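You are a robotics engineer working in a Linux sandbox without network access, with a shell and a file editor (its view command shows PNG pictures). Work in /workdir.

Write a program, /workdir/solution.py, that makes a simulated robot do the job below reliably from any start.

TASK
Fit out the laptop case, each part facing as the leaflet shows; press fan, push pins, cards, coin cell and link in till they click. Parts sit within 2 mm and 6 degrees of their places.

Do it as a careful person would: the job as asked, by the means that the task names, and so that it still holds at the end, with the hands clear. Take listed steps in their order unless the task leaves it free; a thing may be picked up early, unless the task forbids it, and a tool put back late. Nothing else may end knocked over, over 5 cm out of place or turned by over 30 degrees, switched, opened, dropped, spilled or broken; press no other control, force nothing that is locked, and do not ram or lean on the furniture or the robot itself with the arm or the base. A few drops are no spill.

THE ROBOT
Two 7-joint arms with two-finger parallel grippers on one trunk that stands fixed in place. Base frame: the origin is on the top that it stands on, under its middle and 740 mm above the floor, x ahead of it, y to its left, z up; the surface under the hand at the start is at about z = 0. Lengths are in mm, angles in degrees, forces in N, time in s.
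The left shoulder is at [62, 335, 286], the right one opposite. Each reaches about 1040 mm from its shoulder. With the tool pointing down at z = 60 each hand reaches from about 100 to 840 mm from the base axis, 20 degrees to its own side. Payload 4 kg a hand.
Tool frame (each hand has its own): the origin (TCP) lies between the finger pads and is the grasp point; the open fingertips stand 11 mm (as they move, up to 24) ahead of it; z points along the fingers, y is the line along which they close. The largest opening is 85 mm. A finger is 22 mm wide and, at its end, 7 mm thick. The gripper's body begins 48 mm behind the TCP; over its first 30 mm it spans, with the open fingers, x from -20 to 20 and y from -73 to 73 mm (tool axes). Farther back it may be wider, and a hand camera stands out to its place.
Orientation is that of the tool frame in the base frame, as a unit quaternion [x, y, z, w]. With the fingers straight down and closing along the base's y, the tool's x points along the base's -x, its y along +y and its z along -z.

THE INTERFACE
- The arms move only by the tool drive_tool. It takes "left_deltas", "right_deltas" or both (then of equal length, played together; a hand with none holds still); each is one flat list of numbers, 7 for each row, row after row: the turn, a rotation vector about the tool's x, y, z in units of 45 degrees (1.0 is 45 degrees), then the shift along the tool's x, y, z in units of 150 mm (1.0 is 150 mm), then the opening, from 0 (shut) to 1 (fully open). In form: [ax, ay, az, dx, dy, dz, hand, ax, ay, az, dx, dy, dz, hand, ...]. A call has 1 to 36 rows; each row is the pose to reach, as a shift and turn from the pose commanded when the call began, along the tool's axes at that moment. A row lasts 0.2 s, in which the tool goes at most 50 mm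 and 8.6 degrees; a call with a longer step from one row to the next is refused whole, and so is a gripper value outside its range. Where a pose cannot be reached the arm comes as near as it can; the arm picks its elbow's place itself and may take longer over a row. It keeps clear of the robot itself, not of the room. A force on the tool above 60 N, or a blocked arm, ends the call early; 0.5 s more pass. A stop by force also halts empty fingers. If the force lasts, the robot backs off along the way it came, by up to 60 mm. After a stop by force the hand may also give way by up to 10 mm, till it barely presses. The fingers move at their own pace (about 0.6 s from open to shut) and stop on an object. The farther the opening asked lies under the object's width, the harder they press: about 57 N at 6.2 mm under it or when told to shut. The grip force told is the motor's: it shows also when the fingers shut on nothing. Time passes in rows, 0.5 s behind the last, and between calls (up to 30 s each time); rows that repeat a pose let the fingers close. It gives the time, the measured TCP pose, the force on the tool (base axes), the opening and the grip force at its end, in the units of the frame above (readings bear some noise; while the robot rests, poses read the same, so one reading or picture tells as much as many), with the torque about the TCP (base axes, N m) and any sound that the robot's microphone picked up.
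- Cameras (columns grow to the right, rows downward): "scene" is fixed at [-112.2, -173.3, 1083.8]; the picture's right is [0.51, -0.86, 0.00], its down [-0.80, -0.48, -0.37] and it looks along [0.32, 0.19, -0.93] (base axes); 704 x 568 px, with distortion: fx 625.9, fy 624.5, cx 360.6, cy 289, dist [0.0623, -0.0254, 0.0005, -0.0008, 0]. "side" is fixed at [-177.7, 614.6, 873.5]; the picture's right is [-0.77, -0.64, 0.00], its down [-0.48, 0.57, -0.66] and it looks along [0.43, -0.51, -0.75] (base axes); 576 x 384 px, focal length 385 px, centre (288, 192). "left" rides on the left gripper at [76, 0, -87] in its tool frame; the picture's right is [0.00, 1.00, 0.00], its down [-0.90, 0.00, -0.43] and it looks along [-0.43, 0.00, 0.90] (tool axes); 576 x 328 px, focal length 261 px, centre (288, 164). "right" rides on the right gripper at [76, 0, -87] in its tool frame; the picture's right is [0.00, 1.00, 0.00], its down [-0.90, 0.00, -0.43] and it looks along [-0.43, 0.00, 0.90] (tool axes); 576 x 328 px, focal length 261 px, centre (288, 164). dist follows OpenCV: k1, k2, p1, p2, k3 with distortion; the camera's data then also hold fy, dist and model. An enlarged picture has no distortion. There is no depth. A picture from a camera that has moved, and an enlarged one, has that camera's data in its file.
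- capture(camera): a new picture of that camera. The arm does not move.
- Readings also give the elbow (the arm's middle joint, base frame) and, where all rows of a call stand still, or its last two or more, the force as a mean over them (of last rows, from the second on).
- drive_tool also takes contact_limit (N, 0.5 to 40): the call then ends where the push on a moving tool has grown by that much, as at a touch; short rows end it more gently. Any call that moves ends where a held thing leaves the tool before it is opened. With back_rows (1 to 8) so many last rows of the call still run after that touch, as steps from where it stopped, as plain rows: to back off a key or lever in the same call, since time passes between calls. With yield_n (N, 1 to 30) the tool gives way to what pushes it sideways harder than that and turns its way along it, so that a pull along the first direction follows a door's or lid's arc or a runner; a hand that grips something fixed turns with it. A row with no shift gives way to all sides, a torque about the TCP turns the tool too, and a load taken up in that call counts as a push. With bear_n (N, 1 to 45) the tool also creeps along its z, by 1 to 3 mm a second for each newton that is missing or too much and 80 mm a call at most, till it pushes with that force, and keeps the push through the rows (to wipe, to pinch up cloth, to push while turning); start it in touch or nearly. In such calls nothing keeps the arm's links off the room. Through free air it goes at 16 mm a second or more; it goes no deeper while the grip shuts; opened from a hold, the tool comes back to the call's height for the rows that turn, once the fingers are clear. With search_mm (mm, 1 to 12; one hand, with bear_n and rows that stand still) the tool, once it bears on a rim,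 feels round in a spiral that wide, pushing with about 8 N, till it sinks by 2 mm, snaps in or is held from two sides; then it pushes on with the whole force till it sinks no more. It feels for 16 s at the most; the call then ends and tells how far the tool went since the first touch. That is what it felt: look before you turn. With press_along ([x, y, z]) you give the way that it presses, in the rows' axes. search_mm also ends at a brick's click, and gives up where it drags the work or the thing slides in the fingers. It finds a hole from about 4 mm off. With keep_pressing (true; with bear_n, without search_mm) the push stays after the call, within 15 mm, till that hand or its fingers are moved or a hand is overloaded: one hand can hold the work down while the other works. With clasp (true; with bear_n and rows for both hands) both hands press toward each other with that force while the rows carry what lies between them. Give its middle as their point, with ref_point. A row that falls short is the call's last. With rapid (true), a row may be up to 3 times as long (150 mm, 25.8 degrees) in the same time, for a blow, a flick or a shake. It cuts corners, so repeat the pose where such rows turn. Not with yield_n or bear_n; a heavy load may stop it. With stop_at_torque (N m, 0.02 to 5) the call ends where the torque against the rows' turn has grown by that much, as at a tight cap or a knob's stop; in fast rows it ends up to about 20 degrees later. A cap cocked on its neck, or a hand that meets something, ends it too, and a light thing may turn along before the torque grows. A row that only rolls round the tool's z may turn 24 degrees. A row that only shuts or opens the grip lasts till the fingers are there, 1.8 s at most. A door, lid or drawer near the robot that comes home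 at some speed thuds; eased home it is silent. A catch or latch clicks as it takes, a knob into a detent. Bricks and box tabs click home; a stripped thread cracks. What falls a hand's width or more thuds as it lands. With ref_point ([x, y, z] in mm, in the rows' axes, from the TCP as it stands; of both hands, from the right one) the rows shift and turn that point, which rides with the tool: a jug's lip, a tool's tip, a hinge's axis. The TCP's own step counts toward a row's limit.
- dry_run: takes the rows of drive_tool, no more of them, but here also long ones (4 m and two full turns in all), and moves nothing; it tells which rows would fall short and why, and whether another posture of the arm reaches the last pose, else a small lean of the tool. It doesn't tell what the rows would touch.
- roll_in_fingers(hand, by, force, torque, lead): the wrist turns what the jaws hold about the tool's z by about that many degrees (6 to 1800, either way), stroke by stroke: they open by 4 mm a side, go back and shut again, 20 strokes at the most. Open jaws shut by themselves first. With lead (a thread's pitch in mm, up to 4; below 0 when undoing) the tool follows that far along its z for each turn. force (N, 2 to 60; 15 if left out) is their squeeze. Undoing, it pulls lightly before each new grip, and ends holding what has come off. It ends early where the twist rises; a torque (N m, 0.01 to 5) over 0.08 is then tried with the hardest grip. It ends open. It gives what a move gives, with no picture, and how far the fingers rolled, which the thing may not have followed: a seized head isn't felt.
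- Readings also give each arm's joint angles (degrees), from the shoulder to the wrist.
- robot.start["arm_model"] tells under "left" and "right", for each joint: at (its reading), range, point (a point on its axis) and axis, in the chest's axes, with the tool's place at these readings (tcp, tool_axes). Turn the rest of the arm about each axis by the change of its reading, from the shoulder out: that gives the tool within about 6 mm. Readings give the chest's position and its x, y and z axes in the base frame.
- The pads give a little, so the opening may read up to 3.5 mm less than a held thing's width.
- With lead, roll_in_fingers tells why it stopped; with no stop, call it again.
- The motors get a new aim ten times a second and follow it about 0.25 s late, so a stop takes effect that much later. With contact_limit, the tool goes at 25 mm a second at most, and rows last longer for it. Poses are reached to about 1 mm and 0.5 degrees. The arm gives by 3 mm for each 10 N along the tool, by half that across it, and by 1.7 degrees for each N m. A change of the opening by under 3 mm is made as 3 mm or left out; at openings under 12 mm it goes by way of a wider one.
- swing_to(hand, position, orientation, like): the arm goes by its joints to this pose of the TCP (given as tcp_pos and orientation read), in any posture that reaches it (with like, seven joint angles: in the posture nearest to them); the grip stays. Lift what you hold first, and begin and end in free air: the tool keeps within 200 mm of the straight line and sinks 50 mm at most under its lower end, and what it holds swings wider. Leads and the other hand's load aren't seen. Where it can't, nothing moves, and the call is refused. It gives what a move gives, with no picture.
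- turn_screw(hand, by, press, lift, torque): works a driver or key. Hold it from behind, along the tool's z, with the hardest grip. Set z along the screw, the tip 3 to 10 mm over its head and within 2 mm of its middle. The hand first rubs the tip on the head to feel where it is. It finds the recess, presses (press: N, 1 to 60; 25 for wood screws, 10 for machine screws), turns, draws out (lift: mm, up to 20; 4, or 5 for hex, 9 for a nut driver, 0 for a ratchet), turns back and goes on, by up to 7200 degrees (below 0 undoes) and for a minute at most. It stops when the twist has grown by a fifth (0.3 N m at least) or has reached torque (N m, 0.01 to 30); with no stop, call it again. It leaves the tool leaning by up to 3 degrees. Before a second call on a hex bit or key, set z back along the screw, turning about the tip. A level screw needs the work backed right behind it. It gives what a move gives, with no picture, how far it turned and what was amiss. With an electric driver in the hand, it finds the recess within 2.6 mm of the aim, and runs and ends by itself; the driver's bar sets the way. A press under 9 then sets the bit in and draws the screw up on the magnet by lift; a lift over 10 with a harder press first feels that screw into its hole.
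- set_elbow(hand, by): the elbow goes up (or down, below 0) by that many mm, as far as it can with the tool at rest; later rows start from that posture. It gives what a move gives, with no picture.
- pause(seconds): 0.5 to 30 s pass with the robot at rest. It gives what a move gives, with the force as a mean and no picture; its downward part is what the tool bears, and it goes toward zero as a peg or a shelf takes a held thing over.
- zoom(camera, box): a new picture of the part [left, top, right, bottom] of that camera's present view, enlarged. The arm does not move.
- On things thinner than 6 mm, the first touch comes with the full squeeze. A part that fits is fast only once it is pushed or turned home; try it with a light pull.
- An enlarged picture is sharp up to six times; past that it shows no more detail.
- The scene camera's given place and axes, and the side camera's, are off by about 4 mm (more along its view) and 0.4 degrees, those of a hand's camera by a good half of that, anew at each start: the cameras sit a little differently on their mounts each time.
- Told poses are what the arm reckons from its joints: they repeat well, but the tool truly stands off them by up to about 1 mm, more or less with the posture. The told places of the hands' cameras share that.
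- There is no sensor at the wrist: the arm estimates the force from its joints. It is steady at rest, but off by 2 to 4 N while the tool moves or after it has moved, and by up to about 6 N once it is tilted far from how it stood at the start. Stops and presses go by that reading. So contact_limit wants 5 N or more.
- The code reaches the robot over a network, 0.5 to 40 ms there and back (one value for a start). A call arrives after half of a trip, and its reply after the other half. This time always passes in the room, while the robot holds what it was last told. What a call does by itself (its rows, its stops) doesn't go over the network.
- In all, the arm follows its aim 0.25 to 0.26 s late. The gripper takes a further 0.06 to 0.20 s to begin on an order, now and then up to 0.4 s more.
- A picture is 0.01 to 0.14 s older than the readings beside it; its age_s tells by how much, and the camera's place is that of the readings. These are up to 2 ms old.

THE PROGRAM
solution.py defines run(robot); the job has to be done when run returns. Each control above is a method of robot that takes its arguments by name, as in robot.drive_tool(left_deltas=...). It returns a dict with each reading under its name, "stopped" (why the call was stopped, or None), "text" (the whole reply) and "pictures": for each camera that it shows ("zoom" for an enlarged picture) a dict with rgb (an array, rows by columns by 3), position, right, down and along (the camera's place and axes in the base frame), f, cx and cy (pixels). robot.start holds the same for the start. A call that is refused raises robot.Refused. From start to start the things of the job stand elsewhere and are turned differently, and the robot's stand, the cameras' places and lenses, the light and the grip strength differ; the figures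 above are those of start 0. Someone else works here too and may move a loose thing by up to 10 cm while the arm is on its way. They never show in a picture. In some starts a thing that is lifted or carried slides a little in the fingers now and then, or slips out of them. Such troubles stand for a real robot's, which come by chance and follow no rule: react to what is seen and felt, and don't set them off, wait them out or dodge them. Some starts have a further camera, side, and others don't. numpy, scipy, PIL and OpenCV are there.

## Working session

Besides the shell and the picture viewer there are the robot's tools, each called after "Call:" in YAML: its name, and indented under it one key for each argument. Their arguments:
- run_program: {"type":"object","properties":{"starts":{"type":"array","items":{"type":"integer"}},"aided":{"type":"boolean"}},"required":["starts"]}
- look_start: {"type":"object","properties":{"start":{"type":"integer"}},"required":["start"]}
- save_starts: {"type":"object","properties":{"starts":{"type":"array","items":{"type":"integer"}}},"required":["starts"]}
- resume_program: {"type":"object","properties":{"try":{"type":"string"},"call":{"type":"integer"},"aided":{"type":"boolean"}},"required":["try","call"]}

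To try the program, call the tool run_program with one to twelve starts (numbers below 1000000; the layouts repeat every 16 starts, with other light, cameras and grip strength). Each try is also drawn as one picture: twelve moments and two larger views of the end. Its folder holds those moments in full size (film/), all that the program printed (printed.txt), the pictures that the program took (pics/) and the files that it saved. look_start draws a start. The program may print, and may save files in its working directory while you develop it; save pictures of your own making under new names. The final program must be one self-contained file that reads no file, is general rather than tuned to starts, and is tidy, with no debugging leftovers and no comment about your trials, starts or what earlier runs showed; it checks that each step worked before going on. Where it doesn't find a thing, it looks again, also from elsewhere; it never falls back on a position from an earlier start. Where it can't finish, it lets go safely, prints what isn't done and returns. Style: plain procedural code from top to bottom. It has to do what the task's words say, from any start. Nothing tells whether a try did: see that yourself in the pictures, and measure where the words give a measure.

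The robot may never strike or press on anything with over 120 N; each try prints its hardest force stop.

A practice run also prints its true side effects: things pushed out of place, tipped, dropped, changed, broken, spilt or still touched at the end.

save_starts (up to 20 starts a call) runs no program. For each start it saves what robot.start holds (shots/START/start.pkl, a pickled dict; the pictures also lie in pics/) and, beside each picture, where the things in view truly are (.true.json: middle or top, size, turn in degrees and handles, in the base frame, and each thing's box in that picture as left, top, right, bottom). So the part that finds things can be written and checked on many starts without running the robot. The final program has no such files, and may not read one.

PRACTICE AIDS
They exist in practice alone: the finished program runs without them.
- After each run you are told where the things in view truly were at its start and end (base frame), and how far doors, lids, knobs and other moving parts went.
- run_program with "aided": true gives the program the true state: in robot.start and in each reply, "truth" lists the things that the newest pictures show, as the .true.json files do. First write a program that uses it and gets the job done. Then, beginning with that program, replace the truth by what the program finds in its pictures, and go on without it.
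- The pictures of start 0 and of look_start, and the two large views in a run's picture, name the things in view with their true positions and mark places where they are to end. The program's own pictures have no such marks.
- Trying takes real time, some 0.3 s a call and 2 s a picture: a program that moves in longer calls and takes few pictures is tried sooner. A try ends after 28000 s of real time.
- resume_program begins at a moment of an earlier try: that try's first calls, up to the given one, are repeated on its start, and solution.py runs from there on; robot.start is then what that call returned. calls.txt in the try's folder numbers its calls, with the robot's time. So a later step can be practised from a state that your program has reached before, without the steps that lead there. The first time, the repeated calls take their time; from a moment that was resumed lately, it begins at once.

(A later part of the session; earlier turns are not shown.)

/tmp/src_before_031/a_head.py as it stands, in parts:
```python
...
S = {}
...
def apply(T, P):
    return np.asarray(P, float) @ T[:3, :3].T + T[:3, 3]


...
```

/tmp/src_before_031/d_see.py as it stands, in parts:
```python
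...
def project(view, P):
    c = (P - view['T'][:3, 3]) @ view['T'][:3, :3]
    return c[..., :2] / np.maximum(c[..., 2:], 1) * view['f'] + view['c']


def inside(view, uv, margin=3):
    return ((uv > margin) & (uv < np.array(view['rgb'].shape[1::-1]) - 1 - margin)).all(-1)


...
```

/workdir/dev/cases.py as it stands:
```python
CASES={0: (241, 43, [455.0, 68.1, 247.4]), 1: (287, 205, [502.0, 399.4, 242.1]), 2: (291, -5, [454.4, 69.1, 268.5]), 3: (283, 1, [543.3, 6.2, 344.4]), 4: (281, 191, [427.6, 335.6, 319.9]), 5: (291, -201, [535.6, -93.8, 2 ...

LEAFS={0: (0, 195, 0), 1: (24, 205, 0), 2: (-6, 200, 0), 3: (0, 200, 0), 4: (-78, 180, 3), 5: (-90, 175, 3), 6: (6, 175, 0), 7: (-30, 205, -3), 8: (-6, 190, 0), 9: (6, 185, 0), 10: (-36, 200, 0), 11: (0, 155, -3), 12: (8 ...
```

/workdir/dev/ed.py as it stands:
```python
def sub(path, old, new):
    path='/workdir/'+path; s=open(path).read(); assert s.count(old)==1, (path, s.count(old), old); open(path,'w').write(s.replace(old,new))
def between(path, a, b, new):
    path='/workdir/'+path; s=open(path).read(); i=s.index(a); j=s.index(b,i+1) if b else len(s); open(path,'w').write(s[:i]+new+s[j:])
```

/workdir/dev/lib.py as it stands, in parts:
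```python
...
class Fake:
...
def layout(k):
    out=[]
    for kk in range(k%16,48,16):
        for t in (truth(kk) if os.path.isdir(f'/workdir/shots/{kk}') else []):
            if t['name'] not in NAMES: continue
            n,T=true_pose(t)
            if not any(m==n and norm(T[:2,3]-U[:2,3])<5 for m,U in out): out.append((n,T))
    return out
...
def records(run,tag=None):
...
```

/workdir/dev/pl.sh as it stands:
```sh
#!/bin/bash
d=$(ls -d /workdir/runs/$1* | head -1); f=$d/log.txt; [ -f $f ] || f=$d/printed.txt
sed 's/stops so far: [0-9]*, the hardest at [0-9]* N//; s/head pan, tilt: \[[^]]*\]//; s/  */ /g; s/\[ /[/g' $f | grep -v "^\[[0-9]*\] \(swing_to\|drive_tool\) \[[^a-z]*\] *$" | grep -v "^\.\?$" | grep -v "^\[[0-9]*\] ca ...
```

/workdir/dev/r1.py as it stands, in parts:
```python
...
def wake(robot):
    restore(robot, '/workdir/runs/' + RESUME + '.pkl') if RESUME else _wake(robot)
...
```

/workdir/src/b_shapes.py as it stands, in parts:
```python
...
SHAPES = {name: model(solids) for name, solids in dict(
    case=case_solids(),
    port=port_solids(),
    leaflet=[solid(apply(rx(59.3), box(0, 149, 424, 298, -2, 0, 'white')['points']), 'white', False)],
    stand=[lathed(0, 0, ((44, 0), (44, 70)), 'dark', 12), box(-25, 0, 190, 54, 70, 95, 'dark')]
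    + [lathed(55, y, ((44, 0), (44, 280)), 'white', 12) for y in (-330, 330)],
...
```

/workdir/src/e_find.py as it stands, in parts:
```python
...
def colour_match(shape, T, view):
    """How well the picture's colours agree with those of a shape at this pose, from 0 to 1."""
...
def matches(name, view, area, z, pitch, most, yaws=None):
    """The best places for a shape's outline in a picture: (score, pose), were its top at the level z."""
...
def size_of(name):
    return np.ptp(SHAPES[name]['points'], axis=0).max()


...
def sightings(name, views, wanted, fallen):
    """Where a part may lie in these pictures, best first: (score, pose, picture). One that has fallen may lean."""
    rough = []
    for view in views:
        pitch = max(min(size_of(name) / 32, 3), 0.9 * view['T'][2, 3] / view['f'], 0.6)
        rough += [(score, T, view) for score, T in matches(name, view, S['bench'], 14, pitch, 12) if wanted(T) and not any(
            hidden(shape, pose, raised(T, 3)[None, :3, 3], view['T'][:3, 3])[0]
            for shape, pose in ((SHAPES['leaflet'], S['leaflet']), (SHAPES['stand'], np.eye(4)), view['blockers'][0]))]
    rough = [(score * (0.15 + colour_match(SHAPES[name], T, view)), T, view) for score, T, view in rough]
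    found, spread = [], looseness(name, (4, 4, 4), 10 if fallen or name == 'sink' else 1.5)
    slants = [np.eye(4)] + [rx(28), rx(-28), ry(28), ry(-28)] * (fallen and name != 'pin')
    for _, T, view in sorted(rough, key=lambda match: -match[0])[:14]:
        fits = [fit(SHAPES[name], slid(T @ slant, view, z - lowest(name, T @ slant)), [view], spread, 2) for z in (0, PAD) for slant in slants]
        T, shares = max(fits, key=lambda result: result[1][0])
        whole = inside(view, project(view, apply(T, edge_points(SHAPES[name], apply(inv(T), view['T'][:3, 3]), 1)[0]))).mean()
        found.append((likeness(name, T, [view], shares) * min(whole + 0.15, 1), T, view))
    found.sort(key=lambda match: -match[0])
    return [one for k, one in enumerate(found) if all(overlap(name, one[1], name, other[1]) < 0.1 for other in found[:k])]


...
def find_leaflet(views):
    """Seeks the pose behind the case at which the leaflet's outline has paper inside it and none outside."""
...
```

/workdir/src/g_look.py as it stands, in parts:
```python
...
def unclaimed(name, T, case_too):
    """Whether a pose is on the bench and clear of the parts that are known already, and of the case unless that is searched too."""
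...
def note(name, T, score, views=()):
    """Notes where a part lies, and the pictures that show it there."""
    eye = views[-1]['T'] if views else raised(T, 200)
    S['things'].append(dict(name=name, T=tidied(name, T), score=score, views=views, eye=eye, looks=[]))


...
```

```bash
cd /workdir; cat src/h_job.py src/i_run.py
```

```text
# ---------------------------------------------------------------- handling the parts

PROUD = 1.3
SQUEEZE = dict(port=4.2, pin=6.0)


def offsets(k, T):
    """How far a part at this pose in the case's frame is from its seat: sideways, upward and in its lean."""
    name, points = STEPS[k][0], SHAPES[STEPS[k][0]]['points']
    moves = apply(T, points) - apply(home(k), points)
    sideways = norm(moves.mean(0)[:2]) if name in ('pin', 'coin') else norm(moves[:, :2], axis=1).max()
    return sideways, moves[:, 2].mean(), lean(T @ inv(home(k)))


def in_seat(k, T):
    """Whether a part at this pose in the case's frame needs no more than a push."""
    sideways, high, slant = offsets(k, T)
    return high < 4 and (sideways < 2.5 and slant < 18 if STEPS[k][0] == 'pin' else sideways < 1.8 and slant < 10)


def above(point):
    """A hand and a pose from which two close pictures of a point can be taken."""
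    for tilt, yaw, hand in product(TILTS, range(0, 360, 45), SIDE):
        pose = shift(*point) @ pointing(yaw, tilt) @ shift(0, 0, -24)
        if workable(hand, pose, 50):
            return hand, pose
    return None


def choose(k):
    """Finds a part for this step and looks at it until there is a plan that has been seen from close by.
    What lies in the case is taken first. There is no plan for a part that lies in its seat already."""
    name = STEPS[k][0]
    for _ in range(12):
        things = [thing for thing in S['things'] if thing['name'] == name and thing['score'] > 0.8 * all_known(name)]
        things.sort(key=lambda thing: -thing['score'] - (thing['score'] > 0.4) * within_case(thing['T']))
        if not things:
            views = survey(40)
            for lost in (False, True):
                seek(name, views, lost)
            continue
        thing = things[0]
        if thing['looks'] and in_seat(k, inv(S['case']) @ thing['T']):
            return thing, None
        plan = plan_for(k, thing)
        if plan:
            hand, pose = plan['hand'], thing['T'] @ plan['grip']
            if looked_from(thing, hand, pose) and reachable(hand, (aim(hand), pose), plan['width']):
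                return thing, plan
            examine(thing, hand, pose, plan['width'])
        elif len(thing['looks']) < 2 and above(thing['T'][:3, 3]):
            examine(thing, *above(thing['T'][:3, 3]), 40)
        else:
            forget(thing)
            S['doubted'].append((name, thing['T'][:2, 3]))
    raise Failed(f'no {name} was found within reach')


def lower(hand, T):
    """Goes down to a pose unless something is touched first. Tells by how much it fell short."""
    before = force(hand)[2]
    for limit in (7, 8.5, 10):
        if not move(hand, T, step=2.5, contact_limit=limit) or force(hand)[2] - before > 3 or tool(hand)[2, 3] < T[2, 3] + 0.5:
            break
    return tool(hand)[2, 3] - T[2, 3]


def pick(thing, plan):
    """Takes a part up and notes how it is held. Where the fingers have little room, they go down till they touch;
    a grip that has failed before is taken deeper."""
    name, hand, width, pose = thing['name'], plan['hand'], plan['width'], thing['T'] @ plan['grip']
    thing['looks'] = []
    S['missed'].append(plan['kind'])
    if move(hand, raised(pose, 13), width + plan['spread'], step=15):
        raise Failed('stopped above the part')
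    deeper = min(plan['rise'], 0.9) + 1.5 * (S['missed'].count(plan['kind']) > 1)
    if lower(hand, raised(pose, -deeper)) - deeper > max(plan['spare'] - plan['rise'], 1.2):
        raise Failed('the fingers met something')
    set_fingers(hand, width - SQUEEZE.get(name, 2.5 if plan['true'] else 4.5))
    if not holding(hand) or abs(opening(hand) - width) > (2 if plan['true'] else 4):
        set_fingers(hand, width + plan['spread'])
        raise Failed('the grip did not take')
    G = plan['grip'].copy()
    G[:3, 3] += G[:3, :3] @ (gap(pose, tool(hand))[:3] * (1, 0, 1))
    forget(thing)
    S['load'] = dict(plan, name=name, grip=G, width=opening(hand), cost=0, source=thing['T'])
    if move(hand, raised(aim(hand), 16), step=6) or not holding(hand):
        raise Failed('the part was not lifted')
    S['missed'].pop()


def in_hand(name, G, view):
    """The tool's pose in the held part's frame, as the picture shows it."""
    across = np.abs(G[:3, 1]) > 0.7
    spread = (*np.where(across, 0.3, (1.0, 1.0, 0.5)), *np.where(across, 2.5, (0.7, 0.7, 8 if name == 'coin' else 0.7)))
    view, best = dict(view, blockers=view['blockers'][:1]), (0.0, None)
    for n, (a, x) in enumerate(product((0, 9, -9), (0, 3, -3, 6, -6, 10, -10))):
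        start = view['tool'] @ shift(x, 0, 20) @ ry(a) @ shift(0, 0, -20) @ inv(G)
        T, shares = fit(SHAPES[name], start, [view], spread, 1.5)
        best = max(best, (shares[0] - 0.1 * (n > 0), T), key=lambda result: result[0])
        if best[0] > 0.72:
            break
    if best[0] < 0.35:
        raise Failed('the part does not show in the hand')
    return inv(best[1]) @ view['tool']


def case_in(views):
    """Where the case stands as these pictures have it."""
    fits = [fit(SHAPES['case'], S['case'] @ shift(*start), views, (2, 2, 0.8, 0.1, 0.1, 0.3), 1.8, S['case'])
            for start in ((0, 0, 0), (1.5, 0, 0), (-1.5, 0, 0), (0, 1.5, 0), (0, -1.5, 0))]
    return max(fits, key=lambda result: result[1].sum())[0]


def let_go(spread):
    hand, width = S['load']['hand'], S['load']['width']
    S['load'] = None
    set_fingers(hand, width + spread)
    move(hand, raised(aim(hand), 14), step=5)


def hovering(T):
    """The pose over a seat from which the held part is lined up; a pin stays higher, so that its hole shows."""
    return raised(T, 16 if S['load']['name'] == 'pin' else 11)


def line_up(k, seat):
    """Brings the held part over its seat by the picture. Gives the tool's pose at the seat."""
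    name, hand = S['load']['name'], S['load']['hand']
    shape = SHAPES[name]
    for _ in range(4):
        if not holding(hand):
            raise Failed('the part slipped out')
        view = look(hand, np.r_[apply(tool(hand) @ inv(S['load']['grip']), shape['points']), apply(S['case'] @ seat, shape['points'])], 28)
        G = S['load']['grip'] = in_hand(name, S['load']['grip'], view)
        view['blockers'].append((shape, view['tool'] @ inv(G)))
        case = case_in([view])
        if name == 'pin':
            case = shift(*to_hole(apply(case, STEPS[k][1]), view)) @ case
        goal = case @ seat @ G
        d = gap(tool(hand), hovering(goal))
        if not reachable(hand, (aim(hand), goal), S['load']['width']):
            raise Failed('the part cannot be lined up')
        if move(hand, hovering(goal), step=8):
            raise Failed('stopped above the seat')
        if norm(d[:3]) < 3 and norm(d[3:]) < 1.5:
            break
    return goal


def ease_in(hand, T):
    """Goes down in small steps and feels at rest after each, since the arm feels little while a level tool moves.
    Tells by how much it fell short."""
    move(hand, raised(T, 6), step=3)
    before = force(hand)[2]
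    for height in (4.4, 3.2, 2.1, 1, 0):
        if move(hand, raised(T, height)) or force(hand)[2] - before > 5:
            break
    return tool(hand)[2, 3] - T[2, 3]


def set_in(k, seat):
    """Carries the held part to its seat, lines it up and lets it in. Where a pin misses its hole, it is tried all round."""
    load, pressed, is_pin = S['load'], STEPS[k][2], STEPS[k][0] == 'pin'
    hand = load['hand']
    travel(hand, hovering(S['case'] @ seat @ load['grip']), load_of(load['name'], load['grip']))
    for attempt, aside in enumerate([(0, 0), *circle(0, 0, 1.2, 6)] if is_pin else [(0, 0)] * 3):
        goal = shift(*aside, 0) @ line_up(k, seat)
        rise = max(headroom(seat @ load['grip'], load['width'] - 1, 0, in_case()), PROUD * pressed)
        if rise > 6:
            raise Failed('the part has slid too far in the fingers')
        if is_pin:
            deep_enough = ease_in(hand, raised(goal, PROUD + 0.2)) < 2.7
        else:
            deep_enough = lower(hand, raised(goal, rise + 0.2)) < 1.8 + 0.5 * attempt
        if deep_enough:
            return let_go(LET_GO)
        move(hand, hovering(goal), step=8)
    raise Failed('the part did not go into its seat')


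def lay_down(rest):
    """Lays the held part on the mat."""
    name, hand, G, width = (S['load'][key] for key in ('name', 'hand', 'grip', 'width'))
    T = put_pose(name, rest, G, width)
    travel(hand, raised(T, 22), load_of(name, G))
    if not holding(hand):
        raise Failed('the part slipped out')
    lower(hand, T)
    let_go(OPEN_BY + 2)
    note(name, rest, 1)


def press_pose(k, T):
    """A hand, and its pose in the case's frame, to press a part that lies at T in that frame: with the shut
    fingertips on its top, or for a pin with its head between them, so that they close the way it leans."""
    name, place, _ = STEPS[k]
    top, found = apply(home(k), SHAPES[name]['points'])[:, 2].max(), []
    width, depth, first = (11, 3.8, heading(T[:, 0]) + 90) if name == 'pin' else (0, 0, 0)
    for hand, turned, tilt in product(SIDE, range(0, 360, 30 if name == 'pin' else 45), (0,) if name == 'pin' else (0, 12, -12, 24, -24)):
        local = corner_at((place[0] - 11 * (tilt == 0), place[1], top - depth), 0, tilt, width)
        local = shift(*place) @ rz(first + turned) @ shift(*-np.array(place)) @ local
        pose = S['case'] @ local
        if workable(hand, pose, width) and headroom(local, width, OPEN_BY * (name == 'pin'), in_case()) < 0.5:
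            askew = 4 * np.sin(np.radians(turned * (1 if name == 'pin' else 2))) ** 2
            found.append((stretch(hand, pose) + S['idle'][hand] + norm(gap(tool(hand), pose)[3:]) / 300 + askew + abs(tilt), hand, local))
    if not found:
        raise Failed('no hand reaches the part to press it')
    return min(found, key=lambda way: way[0])[1:]


def check(k, hand, pose):
    """Looks at a seat. Gives the case's pose, and the part's pose in its frame or None if the part is not there."""
    name, seat = STEPS[k][0], S['case'] @ home(k)
    shape = SHAPES[name]
    views = two_views(hand, pose, apply(seat, shape['points']), 30)
    for view in views:
        view['blockers'].append((shape, seat))
    case = case_in(views)
    fits = [fit(shape, raised(case @ home(k), z), views, looseness(name, (2, 2, 2), 5), 1.5) for z in (0.6, 3)]
    T, shares = max(fits, key=lambda result: result[1].sum())
    score, T = right_way_round(name, likeness(name, T, views, shares), T, views)
    return case, inv(case) @ T if score > 0.45 else None


def push(hand, most):
    """Pushes down, harder step by step and easing off what pushes sideways, until there is a click."""
    start, eased = tool(hand)[:3, 3], aim(hand)
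    for _ in range(14):
        load, slide = force(hand) - S['unloaded'], tool(hand)[:3, 3] - start
        if S['clicked'] or norm(load) > most - 2 or norm(slide[:2]) > 2.5 or slide[2] < -5:
            break
        step = np.r_[0.1 * load[:2] - 0.5 * slide[:2], -0.3 * np.clip(most - norm(load), 4, 8)]
        if drive(hand, [shift(*step * part) @ aim(hand) for part in (0.5, 1, 1, 1)]):
            return
    move(hand, eased, step=4)


def press(name, hand, T, most):
    """Presses a part home. A pin is held by its head meanwhile, which sets it upright."""
    width = (11 + OPEN_BY) * (name == 'pin')
    move(hand, raised(T, 12), width)
    set_fingers(hand, width)
    S['unloaded'] = force(hand)
    lower(hand, raised(T, PROUD * (name == 'pin')))
    if name == 'pin':
        set_fingers(hand, 5)
    if name != 'pin' or holding(hand):
        push(hand, most)
    if name == 'pin':
        set_fingers(hand, width)
    move(hand, raised(T, 14), step=5)


def settle(k, T):
    """Makes sure that a part let in about at T is home, pressing it if it is to click. If it is not, it counts as loose again."""
    name, _, pressed = STEPS[k]
    hand, local = press_pose(k, T)
    for attempt in range(4):
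        case, T = check(k, hand, S['case'] @ local)
        if T is None or not in_seat(k, T):
            break
        sideways, high, slant = offsets(k, T)
        if sideways < 1.5 and high < 1.5 and slant < 4 and (not pressed or attempt == 3):
            return
        if attempt < 3 and not (pressed and S['clicked']):
            press(name, hand, case @ local, 54 if pressed else 8)
        if pressed and S['clicked']:
            return
    if not (pressed and S['clicked']):
        note(name, S['case'] @ (home(k) if T is None else T), 1)
        raise Failed('the part is not home')


def put_away(k):
    """Lifts the hands, and lays on the mat what is still held."""
    for hand in SIDE:
        if tool(hand)[2, 3] < 52:
            move(hand, raised(aim(hand), 16), step=8)
    if S['load'] and holding(S['load']['hand']):
        plan = staging_plan(k, [S['load']], tool(S['load']['hand'])[:3, 3])
        if plan is None:
            raise Failed('there is nowhere to lay the part down')
        lay_down(plan['rest'])


def recover(k):
    """Clears up after a try that went wrong: frees the hands and looks for a part that was lost."""
    put_away(k)
    load, S['load'] = S['load'], None
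    if load:
        point = (tool(load['hand']) @ inv(load['grip']))[:3, 3]
        if norm(point[:2] - load['source'][:2, 3]) < 15:
            note(load['name'], load['source'], 2)
        else:
            search(load['name'], point)


def fit_part(k):
    """Does one of the leaflet's steps, by way of the mat if no one grip serves from where the part lies."""
    for _ in range(4):
        thing, plan = choose(k)
        if plan is None:
            forget(thing)
            return settle(k, inv(S['case']) @ thing['T'])
        pick(thing, plan)
        if 'seat' in plan:
            set_in(k, plan['seat'])
            return settle(k, plan['seat'])
        lay_down(plan['rest'])
    raise Failed('no grip serves')


# ---------------------------------------------------------------- the job

def tried(action, times):
    """Does something, over again if it fails. Tells whether it worked."""
    for _ in range(times):
        try:
            action()
            return True
        except Failed as failure:
            print('trying again:', failure)
    return False


def do_step(k, seated=False):
    """Fits one part, mending what goes wrong on the way; a part that is in already is first looked at."""
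    def attempt():
        nonlocal seated
        if seated:
            seated = False
            return settle(k, home(k))
        recover(k)
        fit_part(k)

    def picture_case():
        S['before'] = overview(*vantage(S['case'][:3, 3], 370, thrift=1000))

    S['placed'].pop(k, None)
    S.update(clicked=k in S['latched'], barred=[], missed=[], doubted=[])
    if not (tried(picture_case, 3) and tried(attempt, 10)):
        return False
    S['placed'][k] = home(k)
    if S['clicked']:
        S['latched'].add(k)
    return True


def astray():
    """The steps whose parts do not show in their seats in pictures of the whole case. The battery hides the touchpad."""
    doubtful = [k for k, step in enumerate(STEPS) if step[0] != 'touchpad']
    for x in (-80, 80):
        view = overview(*vantage(apply(S['case'], (x, 0, 15)), 290))
        case = case_in([view])
        for k in list(doubtful):
            name = STEPS[k][0]
            T, shares = fit(SHAPES[name], case @ home(k), [view], looseness(name, (2, 2, 0.3), 0.5), 1.5)
            if likeness(name, T, [view], shares) > 0.48 and offsets(k, inv(case) @ T)[0] < 1.8:
                doubtful.remove(k)
    return doubtful


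def fit_out():
    """Goes through the leaflet and then looks the whole work over. Gives the steps that are not done."""
    if not tried(set_up, 3):
        return list(range(len(STEPS)))
    for k in range(len(STEPS)):
        if not do_step(k):
            tried(lambda: put_away(k), 3)
            return list(range(k, len(STEPS)))
    doubtful = []
    tried(lambda: doubtful.extend(astray()), 3)
    return [k for k in doubtful if not do_step(k, seated=True)]


def run(robot):
    wake(robot)
    undone = fit_out()
    for hand in SIDE:
        tried(lambda: S['idle'][hand] or park(hand), 2)
    for k, (name, _, pressed) in enumerate(STEPS):
        if k in undone:
            print(f'not done: part {k + 1}, the {name}')
        elif pressed and k not in S['latched']:
            print(f'not sure: part {k + 1}, the {name}, sits in its place, but no click was heard')
    if not undone:
        print('all parts are in')
```

```bash
cd /workdir; bash dev/pl.sh 034_start36 200 | grep -n -A14 '====== 9' | head -40; cat dev/mk.sh; ls dev
```

```text
118:[919] ====== 9 pin
119-[944] locate 79 pin 0.64 [466.1 476.4 22.5] yaw -179 lean 29.2 moved 11 TRUE(368,258,21 yaw -166 tilt 0 z[14, 28])
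120-[944] failed impossible
121-[952] changes 80 0.014
122-[952] seek pin
123-[955] changes 81 0.157
124-[955] seek pin 0.51(175,678,5) 0.47(243,508,18) 0.47(165,620,19)
125-[963] locate 83 pin 0.31 [172.3 683.3 7.5] yaw 77 lean 0.6 moved 6 TRUE(368,258,21 yaw -166 tilt 0 z[14, 28])
126-[973] locate 85 pin 0.34 [246.8 504.4 14.4] yaw -12 lean 3.7 moved 6 TRUE(368,258,21 yaw -166 tilt 0 z[14, 28])
127-[981] locate 87 pin 0.28 [155.7 608.4 28. ] yaw 74 lean 2.0 moved 15 TRUE(368,258,21 yaw -166 tilt 0 z[14, 28])
128-[1015] refused left [-2.3 -1. 17.8 86.7 0.3 85.8 -9.9] -> [-90. -16. 0. 92. -0. 104. 0.] [393. 453. 424.] [60. 520. 456.] other [-9.5 -15.9 0.7 92.2 0.1 103.8 0.5]
129-[1039] seek pin 0.63(324,-199,8) 0.57(426,-305,6) 0.50(159,-44,19) 0.48(659,85,4)
130-[1039] seek pin 0.63(324,-199,8) 0.57(426,-305,6) 0.50(159,-44,19) 0.48(659,85,4) 0.92(376,61,21) 0.85(375,93,21) 0.80(372,307,21)
131-[1062] locate 89 pin 0.51 [373.5 63.6 13.6] yaw 88 lean 18.2 moved 4 TRUE(368,258,21 yaw -166 tilt 0 z[14, 28])
132-[1062] failed impossible
# usage: mk.sh "python settings" [extra]
cd /workdir; (cat src/*.py dev/tail.py dev/r1.py ${2:+dev/$2.py}; echo "ONLY=range(17); TRIES=6; DROPS=[]; SEED=0; RESUME=None; BUDGET=2200"; echo "$1") > solution.py; python3 -c "import solution"
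ba.py
ba2.py
base.py
c1.py
cal.py
case_ba.pkl
cases.py
drops.pkl
e1.py
e2.py
e3.py
e4.py
e5.py
e6.py
e7.py
e8.py
e9.py
ed.py
edges.py
kin.py
lib.py
mk.py
mk.sh
models.py
p1.py
p2.py
p3.py
p4.py
parts.py
parts0.py
parts_006_start1.pkl
parts_006_start5.pkl
pins.pkl
pl.sh
pv.py
q.sh
r1.py
r2.py
r3.py
rp.py
see.py
sh.py
shapes.py
t1.py
t2.py
t3.py
tail.py
util.py
v1.py
v10.py
v11.py
v12.py
v13.py
v14.py
v15.py
v16.py
v2.py
v3.py
v4.py
v5.py
v6.py
v7.py
v8.py
v9.py
zs.py
```

```bash
cd /workdir; bash dev/pl.sh 034_start36 220 | grep -n 'pin' | head -30; ls runs | tail -12; ls runs/034_start36 | head -30
```

```text
16:[139] seek pin 0.76(156,-254,18) 0.75(456,482,18) 0.56(206,454,19) 0.54(388,647,5) 0.49(-83,-68,21)
100:[792] ====== 8 pin
101:[810] locate 70 pin 0.91 [158.5 -254.1 13.2] yaw -126 lean 0.3 moved 3 TRUE(157,-257,12 yaw -36 tilt 90 z[5, 18])
107:[858] locate 72 pin 0.96 [278. -20.2 7.4] yaw 45 lean 0.4 moved 1 TRUE(278,-20,6 yaw 135 tilt 90 z[-1, 13])
111:[876] inhand 73 pin [-0.1 0.08 0.02 -0.01 -0.63 -0.1 ] [0.8]
118:[919] ====== 9 pin
119:[944] locate 79 pin 0.64 [466.1 476.4 22.5] yaw -179 lean 29.2 moved 11 TRUE(368,258,21 yaw -166 tilt 0 z[14, 28])
122:[952] seek pin
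124:[955] seek pin 0.51(175,678,5) 0.47(243,508,18) 0.47(165,620,19)
125:[963] locate 83 pin 0.31 [172.3 683.3 7.5] yaw 77 lean 0.6 moved 6 TRUE(368,258,21 yaw -166 tilt 0 z[14, 28])
126:[973] locate 85 pin 0.34 [246.8 504.4 14.4] yaw -12 lean 3.7 moved 6 TRUE(368,258,21 yaw -166 tilt 0 z[14, 28])
127:[981] locate 87 pin 0.28 [155.7 608.4 28. ] yaw 74 lean 2.0 moved 15 TRUE(368,258,21 yaw -166 tilt 0 z[14, 28])
129:[1039] seek pin 0.63(324,-199,8) 0.57(426,-305,6) 0.50(159,-44,19) 0.48(659,85,4)
130:[1039] seek pin 0.63(324,-199,8) 0.57(426,-305,6) 0.50(159,-44,19) 0.48(659,85,4) 0.92(376,61,21) 0.85(375,93,21) 0.80(372,307,21)
131:[1062] locate 89 pin 0.51 [373.5 63.6 13.6] yaw 88 lean 18.2 moved 4 TRUE(368,258,21 yaw -166 tilt 0 z[14, 28])
133:[1084] locate 91 pin 0.55 [375.9 106.1 5.4] yaw 90 lean 36.1 moved 13 TRUE(368,258,21 yaw -166 tilt 0 z[14, 28])
136:[1103] seek pin 0.63(324,-199,8) 0.80(372,307,21) 0.68(300,222,21) 0.58(371,272,21)
137:[1125] locate 94 pin 0.69 [376. 306.9 10.2] yaw 179 lean 5.8 moved 4 TRUE(368,258,21 yaw -166 tilt 0 z[14, 28])
140:[1143] seek pin 0.63(324,-199,8) 0.68(300,222,21) 0.73(324,256,18) 0.53(371,214,21)
142:[1166] locate 97 pin 0.57 [337.4 236. 32.6] yaw 90 lean 8.3 moved 24 TRUE(368,258,21 yaw -166 tilt 0 z[14, 28])
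145:[1181] seek pin 0.63(324,-199,8) 0.68(300,222,21) 0.70(371,272,21) 0.58(356,218,21)
146:[1203] locate 100 pin 0.98 [368.5 257.6 19.9] yaw 174 lean 90.3 moved 15 TRUE(368,258,21 yaw -166 tilt 0 z[14, 28])
149:[1220] seek pin 0.63(324,-199,8) 0.68(300,222,21) 0.55(321,251,19) 0.67(371,214,20)
150:[1229] locate 103 pin 0.73 [303.7 210.9 8. ] yaw 83 lean 24.7 moved 12 TRUE(368,258,21 yaw -166 tilt 0 z[14, 28])
152:[1244] locate 105 pin 0.54 [366.9 211.5 14.7] yaw 3 lean 4.5 moved 5 TRUE(368,258,21 yaw -166 tilt 0 z[14, 28])
154:[1244] failed: no pin was found within reach
155:[1254] locate 107 pin 0.65 [323.3 254.1 15.3] yaw 178 lean 2.1 moved 4 TRUE(368,258,21 yaw -166 tilt 0 z[14, 28])
157:[1274] locate 109 pin 0.78 [321. -192.7 11.3] yaw -63 lean 0.1 moved 7 TRUE(321,-194,12 yaw -153 tilt 90 z[5, 18])
158:[1292] locate 111 pin 0.78 [320.2 -192.4 11.8] yaw -63 lean 0.0 moved 1 TRUE(321,-194,12 yaw -153 tilt 90 z[5, 18])
162:[1311] inhand 112 pin [-0.06 -0.02 -0.06 -0. -0.79 0. ] [0.77]
030_start45
031_start28
032_start28
033_start28
034_start26
034_start32
034_start34
034_start36
034_start37
034_start44
034_start51
034_start54
calls.txt
film
film.png
log.pkl
log.txt
o001_loc_speaker.png
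o002_loc_speaker.png
o003_hand_speaker.png
o004_case.png
o005_case.png
o006_chk.png
o007_chk.png
o008_loc_speaker.png
o009_loc_speaker.png
o010_hand_speaker.png
o011_case.png
o012_case.png
o013_chk.png
o014_chk.png
o015_loc_hinge.png
o016_loc_hinge.png
o017_loc_hinge.png
o018_loc_hinge.png
o019_loc_hinge.png
o020_loc_hinge.png
o021_hand_hinge.png
o022_case.png
o023_case.png
o024_chk.png
o025_chk.png
```

```bash
cd /workdir; for r in runs/034_* runs/030_*; do echo $r; bash dev/pl.sh $(basename $r) 220 | grep 'seek pin' | head -1; done; cat dev/v16.py
```

```text
runs/034_start26
[146] seek pin 1.00(45,-148,18) 0.87(128,-220,8) 0.69(-125,68,20) 0.61(-110,-87,8) 0.60(-93,78,20)
runs/034_start32
[139] seek pin 1.00(394,-96,5) 0.94(383,-426,5) 0.76(427,302,17)
runs/034_start34
[154] seek pin 1.00(554,-471,5) 0.79(39,-164,5) 0.66(18,-357,8) 0.57(202,-244,19) 0.53(-43,230,5)
runs/034_start36
[139] seek pin 0.76(156,-254,18) 0.75(456,482,18) 0.56(206,454,19) 0.54(388,647,5) 0.49(-83,-68,21)
runs/034_start37
[148] seek pin 0.93(532,-436,5) 0.86(490,-388,4) 0.71(465,94,18) 0.62(229,150,9) 0.61(282,154,8)
runs/034_start44
[132] seek pin 0.94(443,-11,18) 0.92(139,-41,18) 0.66(494,-187,18)
runs/034_start51
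[140] seek pin 0.91(434,-185,17) 0.80(271,-529,18) 0.51(497,475,18)
runs/034_start54
[129] seek pin 0.84(463,-416,5) 0.82(231,-286,8) 0.70(-48,2,8) 0.66(439,338,6) 0.61(196,398,18)
runs/030_start28
[130] seek pin 0.94(441,-14,6) 0.92(141,-30,5) 0.92(143,-39,18)
runs/030_start33
[135] seek pin 1.00(494,-295,5) 0.94(437,-258,5) 0.55(401,462,6) 0.52(671,395,18)
runs/030_start35
[141] seek pin 0.93(435,-186,5) 0.72(269,-528,7) 0.71(-40,-256,19) 0.58(-50,-241,6) 0.51(30,-146,17)
runs/030_start38
[144] seek pin 0.81(465,-413,21) 0.71(230,-284,6) 0.65(9,323,8) 0.54(133,230,21) 0.53(109,303,7)
runs/030_start39
[130] seek pin 1.00(327,-415,5) 1.00(118,-159,5) 0.55(-52,-8,19) 0.49(177,-114,18) 0.47(43,-480,20)
runs/030_start45
[138] seek pin 1.00(121,-582,6) 0.94(440,-714,5) 0.59(171,69,19) 0.43(224,141,21) 0.43(207,-558,8)
exec(open('/workdir/dev/lib.py').read())
for run in sys.argv[1:]:
    wake(Fake(0))
    r=records(run,['survey'])[0]; S.update(white=r['white'],case=r['case'],leaflet=r['leaflet'],bench=r['bench'])
    V=r['views']; S['leaflet']=find_leaflet(V)[1]
    for name in sorted({step[0] for step in STEPS}, key=lambda name: -size_of(name)): seek(name,V,False)
    L=layout(int(run.split('start')[1])); out=[]; used=set()
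    for t in S['things']:
        d=[(norm(T[:2,3]-t['T'][:2,3]),i) for i,(n,T) in enumerate(L) if n==t['name']]
        ok=d and min(d)[0]<14
        if ok: used.add(min(d)[1])
        if not ok or t['score']<.7: out.append(f"{'' if ok else 'FALSE '}{t['name']} {t['score']:.2f}")
    print(run,out,'MISSED',[(n,T[:2,3].round()) for i,(n,T) in enumerate(L) if i not in used],flush=True)
```

```bash
cd /workdir; cat dev/lib.py | head -60; cat > dev/v17.py <<'EOF'
exec(open('/workdir/dev/lib.py').read())
run=sys.argv[1]
wake(Fake(0))
r=records(run,['survey'])[0]; S.update(white=r['white'],case=r['case'],leaflet=r['leaflet'],bench=r['bench'])
V=r['views']
P=np.array([321,-194,11.])
ims=[]
for i,v in enumerate(V):
    uv=project(v,P)
    if inside(v,uv):
        x,y=uv.astype(int)
        c=np.clip(v['rgb'],0,255).astype(np.uint8)
        c=cv2.copyMakeBorder(c,50,50,50,50,cv2.BORDER_CONSTANT)[y:y+100,x:x+100]
        ims.append(cv2.resize(c,None,fx=5,fy=5,interpolation=cv2.INTER_CUBIC))
        pitch = max(min(size_of('pin') / 32, 3), 0.9 * v['T'][2, 3] / v['f'], 0.6)
        m=matches('pin',v,S['bench'],14,pitch,60)
        print(i,uv,pitch,[(k,round(float(s),2),T[:2,3].round(),round(colour_match(SHAPES['pin'],T,v),2)) for k,(s,T) in enumerate(m) if norm(T[:2,3]-P[:2])<14])
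        print([round(float(s),2) for s,T in m[:26]])
cv2.imwrite('/tmp/a.png',np.hstack(ims)[...,::-1])
EOF
python3 dev/v17.py 034_start36
```

```text
import glob, json, pickle, time, sys
sys.path.insert(0,'/workdir/dev')
exec(''.join(open(f).read() for f in sorted(glob.glob('/workdir/src/*.py'))))
from util import show, sheet
np.set_printoptions(precision=2,suppress=True,linewidth=170)
class Fake:
    class Refused(Exception): pass
    def __init__(s,k): s.start=pickle.load(open(f'/workdir/shots/{k}/start.pkl','rb')) if isinstance(k,int) else k
def truth(k):
    out={}
    for f in glob.glob(f'/workdir/shots/{k}/pics/*.true.json'):
        for t in json.load(open(f))['things']: out[(t['name'],tuple(t['centre']))]=t
    return list(out.values())
def draw(view,items,scale=1,gain=1.0):
    im=cv2.resize(np.clip(view['rgb']*gain,0,255).astype(np.uint8),None,fx=scale,fy=scale,interpolation=cv2.INTER_CUBIC)
    for shape,T in items:
        p,a=seen_points(shape,T,view,2500)
        if len(p)==0: continue
        P=apply(T,p); n,off,w=find_edges(view,P,a@T[:3,:3].T,1.5)
        for (u,v),f,ww in zip((project(view,P)+.5)*scale-.5,off,w):
            im[int(round(v)),int(round(u))]=(0,255,0) if abs(f)<1 and ww>.25 else (255,0,255)
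    return im
exec(open('/workdir/dev/cases.py').read())
def fake_act(name,**a):
    now=dict(S['now'],stopped=None,text='')
    def put(h,T,q):
        now[h+'_tcp_pos']=T[:3,3].tolist(); now[h+'_orientation']=Rotation.from_matrix(T[:3,:3]).as_quat().tolist(); now[h+'_joint angles']=list(q)
    if name=='swing_to':
        put(a['hand'],frame(Rotation.from_quat(a['orientation']).as_matrix(),a['position']),a['like']); now['clock']+=1
    if name=='drive_tool':
        h='left' if 'left_deltas' in a else 'right'; r=np.array(a[h+'_deltas'][-7:]); T=tool(h)@nudge(np.r_[r[3:6]*150,r[:3]*45]); q=posture(h,T)
        put(h,T,joints(h) if q is None else q); now[h+'_opening']=r[6]*85
    if name=='zoom': now['pictures']={'zoom':dict(rgb=np.zeros((328,576,3)),right=[1,0,0],down=[0,1,0],along=[0,0,1],position=[0,0,0],f=1,cx=0,cy=0)}
    S['now']=now; return now
def logged(run):
    log,start=pickle.load(open(f'/workdir/runs/{run}/log.pkl','rb')); wake(Fake(start)); return log
def view_of(l):
    S['now']=l['now']; return make_view(l['hand'],l['pic'])
NAMES={'blue touchpad board':'touchpad','long battery pack':'battery','laptop speaker':'speaker','lid hinge':'hinge','copper heat sink':'sink','green port board':'port','cooling fan':'fan','push pin':'pin','green memory module':'memory','red storage card':'storage','coin cell':'coin','radio card':'radio','orange link connector':'link'}
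def true_pose(t):
    n=NAMES[t['name']]; P=SHAPES[n]['points']; mid=(P.min(0)+P.max(0))/2
    R=rz(t['yaw'])
    if n=='pin': R=R@ry(t['tilt']-90)
    T=shift(*t['centre'])@R@shift(*-mid)
    if n not in('pin','sink'): T[2,3]=13
    return n,T
def layout(k):
    out=[]
    for kk in range(k%16,48,16):
        for t in (truth(kk) if os.path.isdir(f'/workdir/shots/{kk}') else []):
            if t['name'] not in NAMES: continue
            n,T=true_pose(t)
            if not any(m==n and norm(T[:2,3]-U[:2,3])<5 for m,U in out): out.append((n,T))
    return out
import os
def records(run,tag=None):
    out=[]
    for r in pickle.load(open(f'/workdir/runs/{run}/log.pkl','rb')):
        if tag and r['tag'] not in tag: continue
        for v in r['views']:
7 [299.81 191.22] 0.9875860013413855 [(67, 0.39, array([ 323., -196.]), np.float64(1.0))]
[0.58, 0.56, 0.56, 0.56, 0.54, 0.51, 0.48, 0.47, 0.46, 0.46, 0.45, 0.45, 0.45, 0.45, 0.44, 0.44, 0.44, 0.44, 0.44, 0.43, 0.43, 0.43, 0.43, 0.43, 0.43, 0.42]
```

View /tmp/a.png

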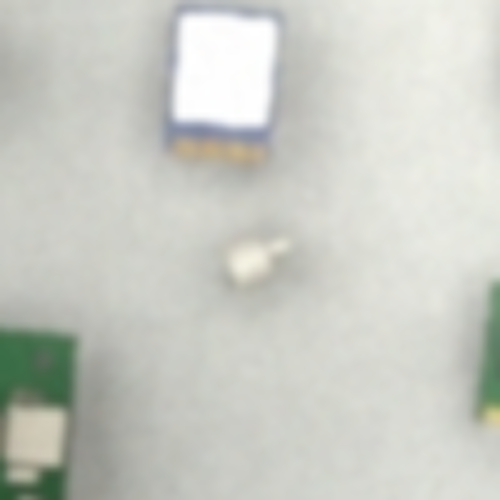

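```bash
cd /workdir; ls runs | tr '\n' ' '; cat > dev/v18.py <<'EOF'
exec(open('/workdir/dev/lib.py').read())
for run in sys.argv[1:]:
    wake(Fake(0))
    try: r=records(run,['survey'])[0]
    except Exception as e: print(run,'none'); continue
    S.update(white=r['white'],case=r['case'],leaflet=r['leaflet'],bench=r['bench'])
    V=r['views']; S['leaflet']=find_leaflet(V)[1]
    L=layout(int(run.split('start')[1]))
    for n,T in L:
        if n!='pin': note(n,T,1)
    pins=[T[:2,3] for n,T in L if n=='pin']
    t0=time.time()
    found=sightings('pin',V,lambda T: unclaimed('pin',T,False),False)
    print(run,len(pins),f'{time.time()-t0:.1f}s',' '.join(f"{'*' if min(norm(T[:2,3]-p) for p in pins)<16 else ''}{s:.2f}" for s,T,v in found[:9]),flush=True)
EOF
python3 dev/v18.py $(cd runs; ls -d 034_* 030_* 029_* 028_* 027_* 2>/dev/null)
```

```text
002_start0 003_start0 005_start0 006_start0 006_start1 006_start5 007_start0 008_start0 008_start5 009_start4 009_start5 010_start0 010_start10 010_start2 010_start3 010_start4 010_start5 011_start3 012_start3 013_start13 014_start13 015_start3 016_start3 017_start0 017_start10 018_start10 019_start0 019_start10 019_start4 020_start0 021_start17 021_start18 021_start19 021_start21 021_start22 021_start23 022_start18 023_start18 024_start23 025_start23 026_start18 027_start11 027_start12 027_start14 027_start15 027_start8 027_start9 028_start11 029_start15 030_start28 030_start33 030_start35 030_start38 030_start39 030_start45 031_start28 032_start28 033_start28 034_start26 034_start32 034_start34 034_start36 034_start37 034_start44 034_start51 034_start54 027_start11 2 4.4s *0.70 *0.64 0.53 0.46 0.41 0.40 0.37 0.32 0.32
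027_start12 2 4.5s *0.94 *0.88
027_start14 2 4.6s *1.00 *0.88 0.63 0.46 0.42 0.37
027_start15 2 4.2s *1.00 *0.93 0.48 0.48 0.45 0.43 0.39 0.34 0.34
027_start8 2 4.3s *1.00 *0.81 0.75 0.63 0.60 0.60 0.56 0.41 0.36
027_start9 2 3.4s *1.00 *1.00 0.57 0.52 0.50 0.35 0.23 0.22
028_start11 2 3.1s *0.82 *0.80 0.64 0.55 0.50 0.49 0.31 0.26
029_start15 none
030_start28 2 3.1s *0.88 *0.87 0.47 0.46
030_start33 2 3.2s *0.94 *0.94 0.77 0.49 0.47 0.39 0.38 0.27
030_start35 2 3.4s *0.98 *0.86 0.66 0.41 0.41 0.00
030_start38 2 3.4s *0.81 *0.80 0.63 0.55 0.52 0.52 0.48 0.46 0.18
030_start39 2 4.6s *1.00 *0.94 0.55 0.54 0.49 0.45 0.43 0.25 0.19
030_start45 2 4.5s *1.00 *0.94 0.62 0.61 0.55 0.49 0.46 0.45
034_start26 2 4.6s *1.00 *0.87 0.69 0.65 0.61 0.48 0.36 0.33 0.30
034_start32 2 4.5s *1.00 *0.94 0.66 0.53
034_start34 2 4.4s *1.00 *0.79 0.66 0.63 0.53 0.53 0.51 0.50 0.47
034_start36 2 4.5s *0.76 0.75 0.61 0.54 0.50 0.39 0.34 0.24 0.00
034_start37 2 4.5s *0.86 *0.86 0.70 0.41 0.38 0.35
034_start44 2 4.5s *0.94 *0.92 0.42
034_start51 2 4.4s *0.91 *0.80 0.51 0.30 0.00 0.00
034_start54 2 4.1s *0.85 *0.82 0.72 0.62 0.60 0.57 0.55 0.53 0.50
```

```bash
cd /workdir; cp -r src /tmp/src_034; python3 - <<'EOF'
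exec(open('/workdir/dev/ed.py').read())
sub('src/e_find.py', "    rough = []\n    for view in views:\n        pitch = max(min(", "    rough, most = [], 90 if name == 'pin' else 14\n    for view in views:\n        pitch = max(min(")
sub('src/e_find.py', "14, pitch, 12) if wanted(T)", "14, pitch, most) if wanted(T)")
sub('src/e_find.py', "key=lambda match: -match[0])[:14]:", "key=lambda match: -match[0])[:most]:")
EOF
python3 dev/v18.py $(cd runs; ls -d 034_* 030_* 028_* 027_* 2>/dev/null)
```

```text
027_start11 2 4.2s 0.82 0.73 *0.70 0.67 *0.64 0.60 0.60 0.59 0.57
027_start12 2 4.4s *0.94 *0.88 0.79 0.74 0.73 0.71 0.70 0.65 0.65
027_start14 2 5.6s *1.00 *0.88 0.73 0.70 0.69 0.67 0.66 0.65 0.64
027_start15 2 6.3s *1.00 *0.93 0.80 0.72 0.72 0.69 0.66 0.65 0.63
027_start8 2 6.2s *1.00 0.83 0.82 *0.81 0.80 0.80 0.80 0.77 0.77
027_start9 2 6.2s *1.00 *1.00 0.74 0.66 0.60 0.57 0.56 0.56 0.56
028_start11 2 6.1s 0.84 *0.82 *0.81 0.71 0.69 0.66 0.64 0.64 0.61
030_start28 2 6.2s *1.00 *0.88 0.78 0.77 0.73 0.70 0.70 0.67 0.67
030_start33 2 5.9s *0.94 *0.94 0.83 0.77 0.73 0.71 0.65 0.63 0.62
030_start35 2 5.9s *0.98 *0.86 0.75 0.75 0.73 0.73 0.72 0.71 0.71
030_start38 2 6.0s 0.86 0.83 *0.81 *0.80 0.77 0.77 0.71 0.70 0.67
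030_start39 2 4.6s *1.00 *0.94 0.78 0.71 0.69 0.66 0.65 0.64 0.63
030_start45 2 6.2s *1.00 *0.94 0.80 0.78 0.74 0.72 0.70 0.67 0.67
034_start26 2 5.9s *1.00 *0.87 0.85 0.76 0.75 0.74 0.72 0.71 0.70
034_start32 2 6.0s *1.00 *0.94 0.68 0.66 0.64 0.64 0.57 0.57 0.55
034_start34 2 6.0s *1.00 *0.79 0.69 0.69 0.68 0.67 0.66 0.66 0.66
034_start36 2 5.9s 0.87 0.78 0.77 *0.76 0.75 0.74 0.72 0.71 0.68
034_start37 2 5.9s *0.86 *0.86 0.70 0.69 0.68 0.67 0.65 0.65 0.63
034_start44 2 6.0s *0.94 *0.92 0.84 0.81 0.80 0.76 0.73 0.72 0.72
034_start51 2 5.6s *0.91 *0.80 0.77 0.74 0.74 0.73 0.72 0.70 0.70
034_start54 2 3.9s *0.85 *0.82 0.77 0.72 0.72 0.72 0.69 0.68 0.68
```

```bash
cd /workdir; cat > dev/v19.py <<'EOF'
exec(open('/workdir/dev/lib.py').read())
out=[]
for run in sys.argv[1:]:
    wake(Fake(0))
    try: r=records(run,['survey'])[0]
    except Exception as e: continue
    S.update(white=r['white'],case=r['case'],leaflet=r['leaflet'],bench=r['bench'])
    V=r['views']; S['leaflet']=find_leaflet(V)[1]
    L=layout(int(run.split('start')[1]))
    for n,T in L:
        if n!='pin': note(n,T,1)
    pins=[T[:2,3] for n,T in L if n=='pin']
    found=sightings('pin',V,lambda T: unclaimed('pin',T,False),False)
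    row=[]
    for s,T,v in found[:12]:
        x,y=project(v,apply(T,(2,0,0))).astype(int)
        c=cv2.copyMakeBorder(np.clip(v['rgb'],0,255).astype(np.uint8),25,25,25,25,cv2.BORDER_CONSTANT)[y:y+50,x:x+50]
        c=cv2.resize(c,None,fx=2.4,fy=2.4,interpolation=cv2.INTER_CUBIC)
        ok=min(norm(T[:2,3]-p) for p in pins)<16
        cv2.putText(c,f"{'*' if ok else ''}{s:.2f}",(2,12),0,.45,(255,0,0),1)
        row.append(c)
    row+=[0*row[0]]*(12-len(row))
    out.append(np.hstack(row))
cv2.imwrite('/tmp/a.png',np.vstack(out)[...,::-1])
EOF
python3 dev/v19.py 027_start11 027_start8 028_start11 030_start38 034_start36 034_start44 034_start54 034_start26
```

```text
(no output)
```

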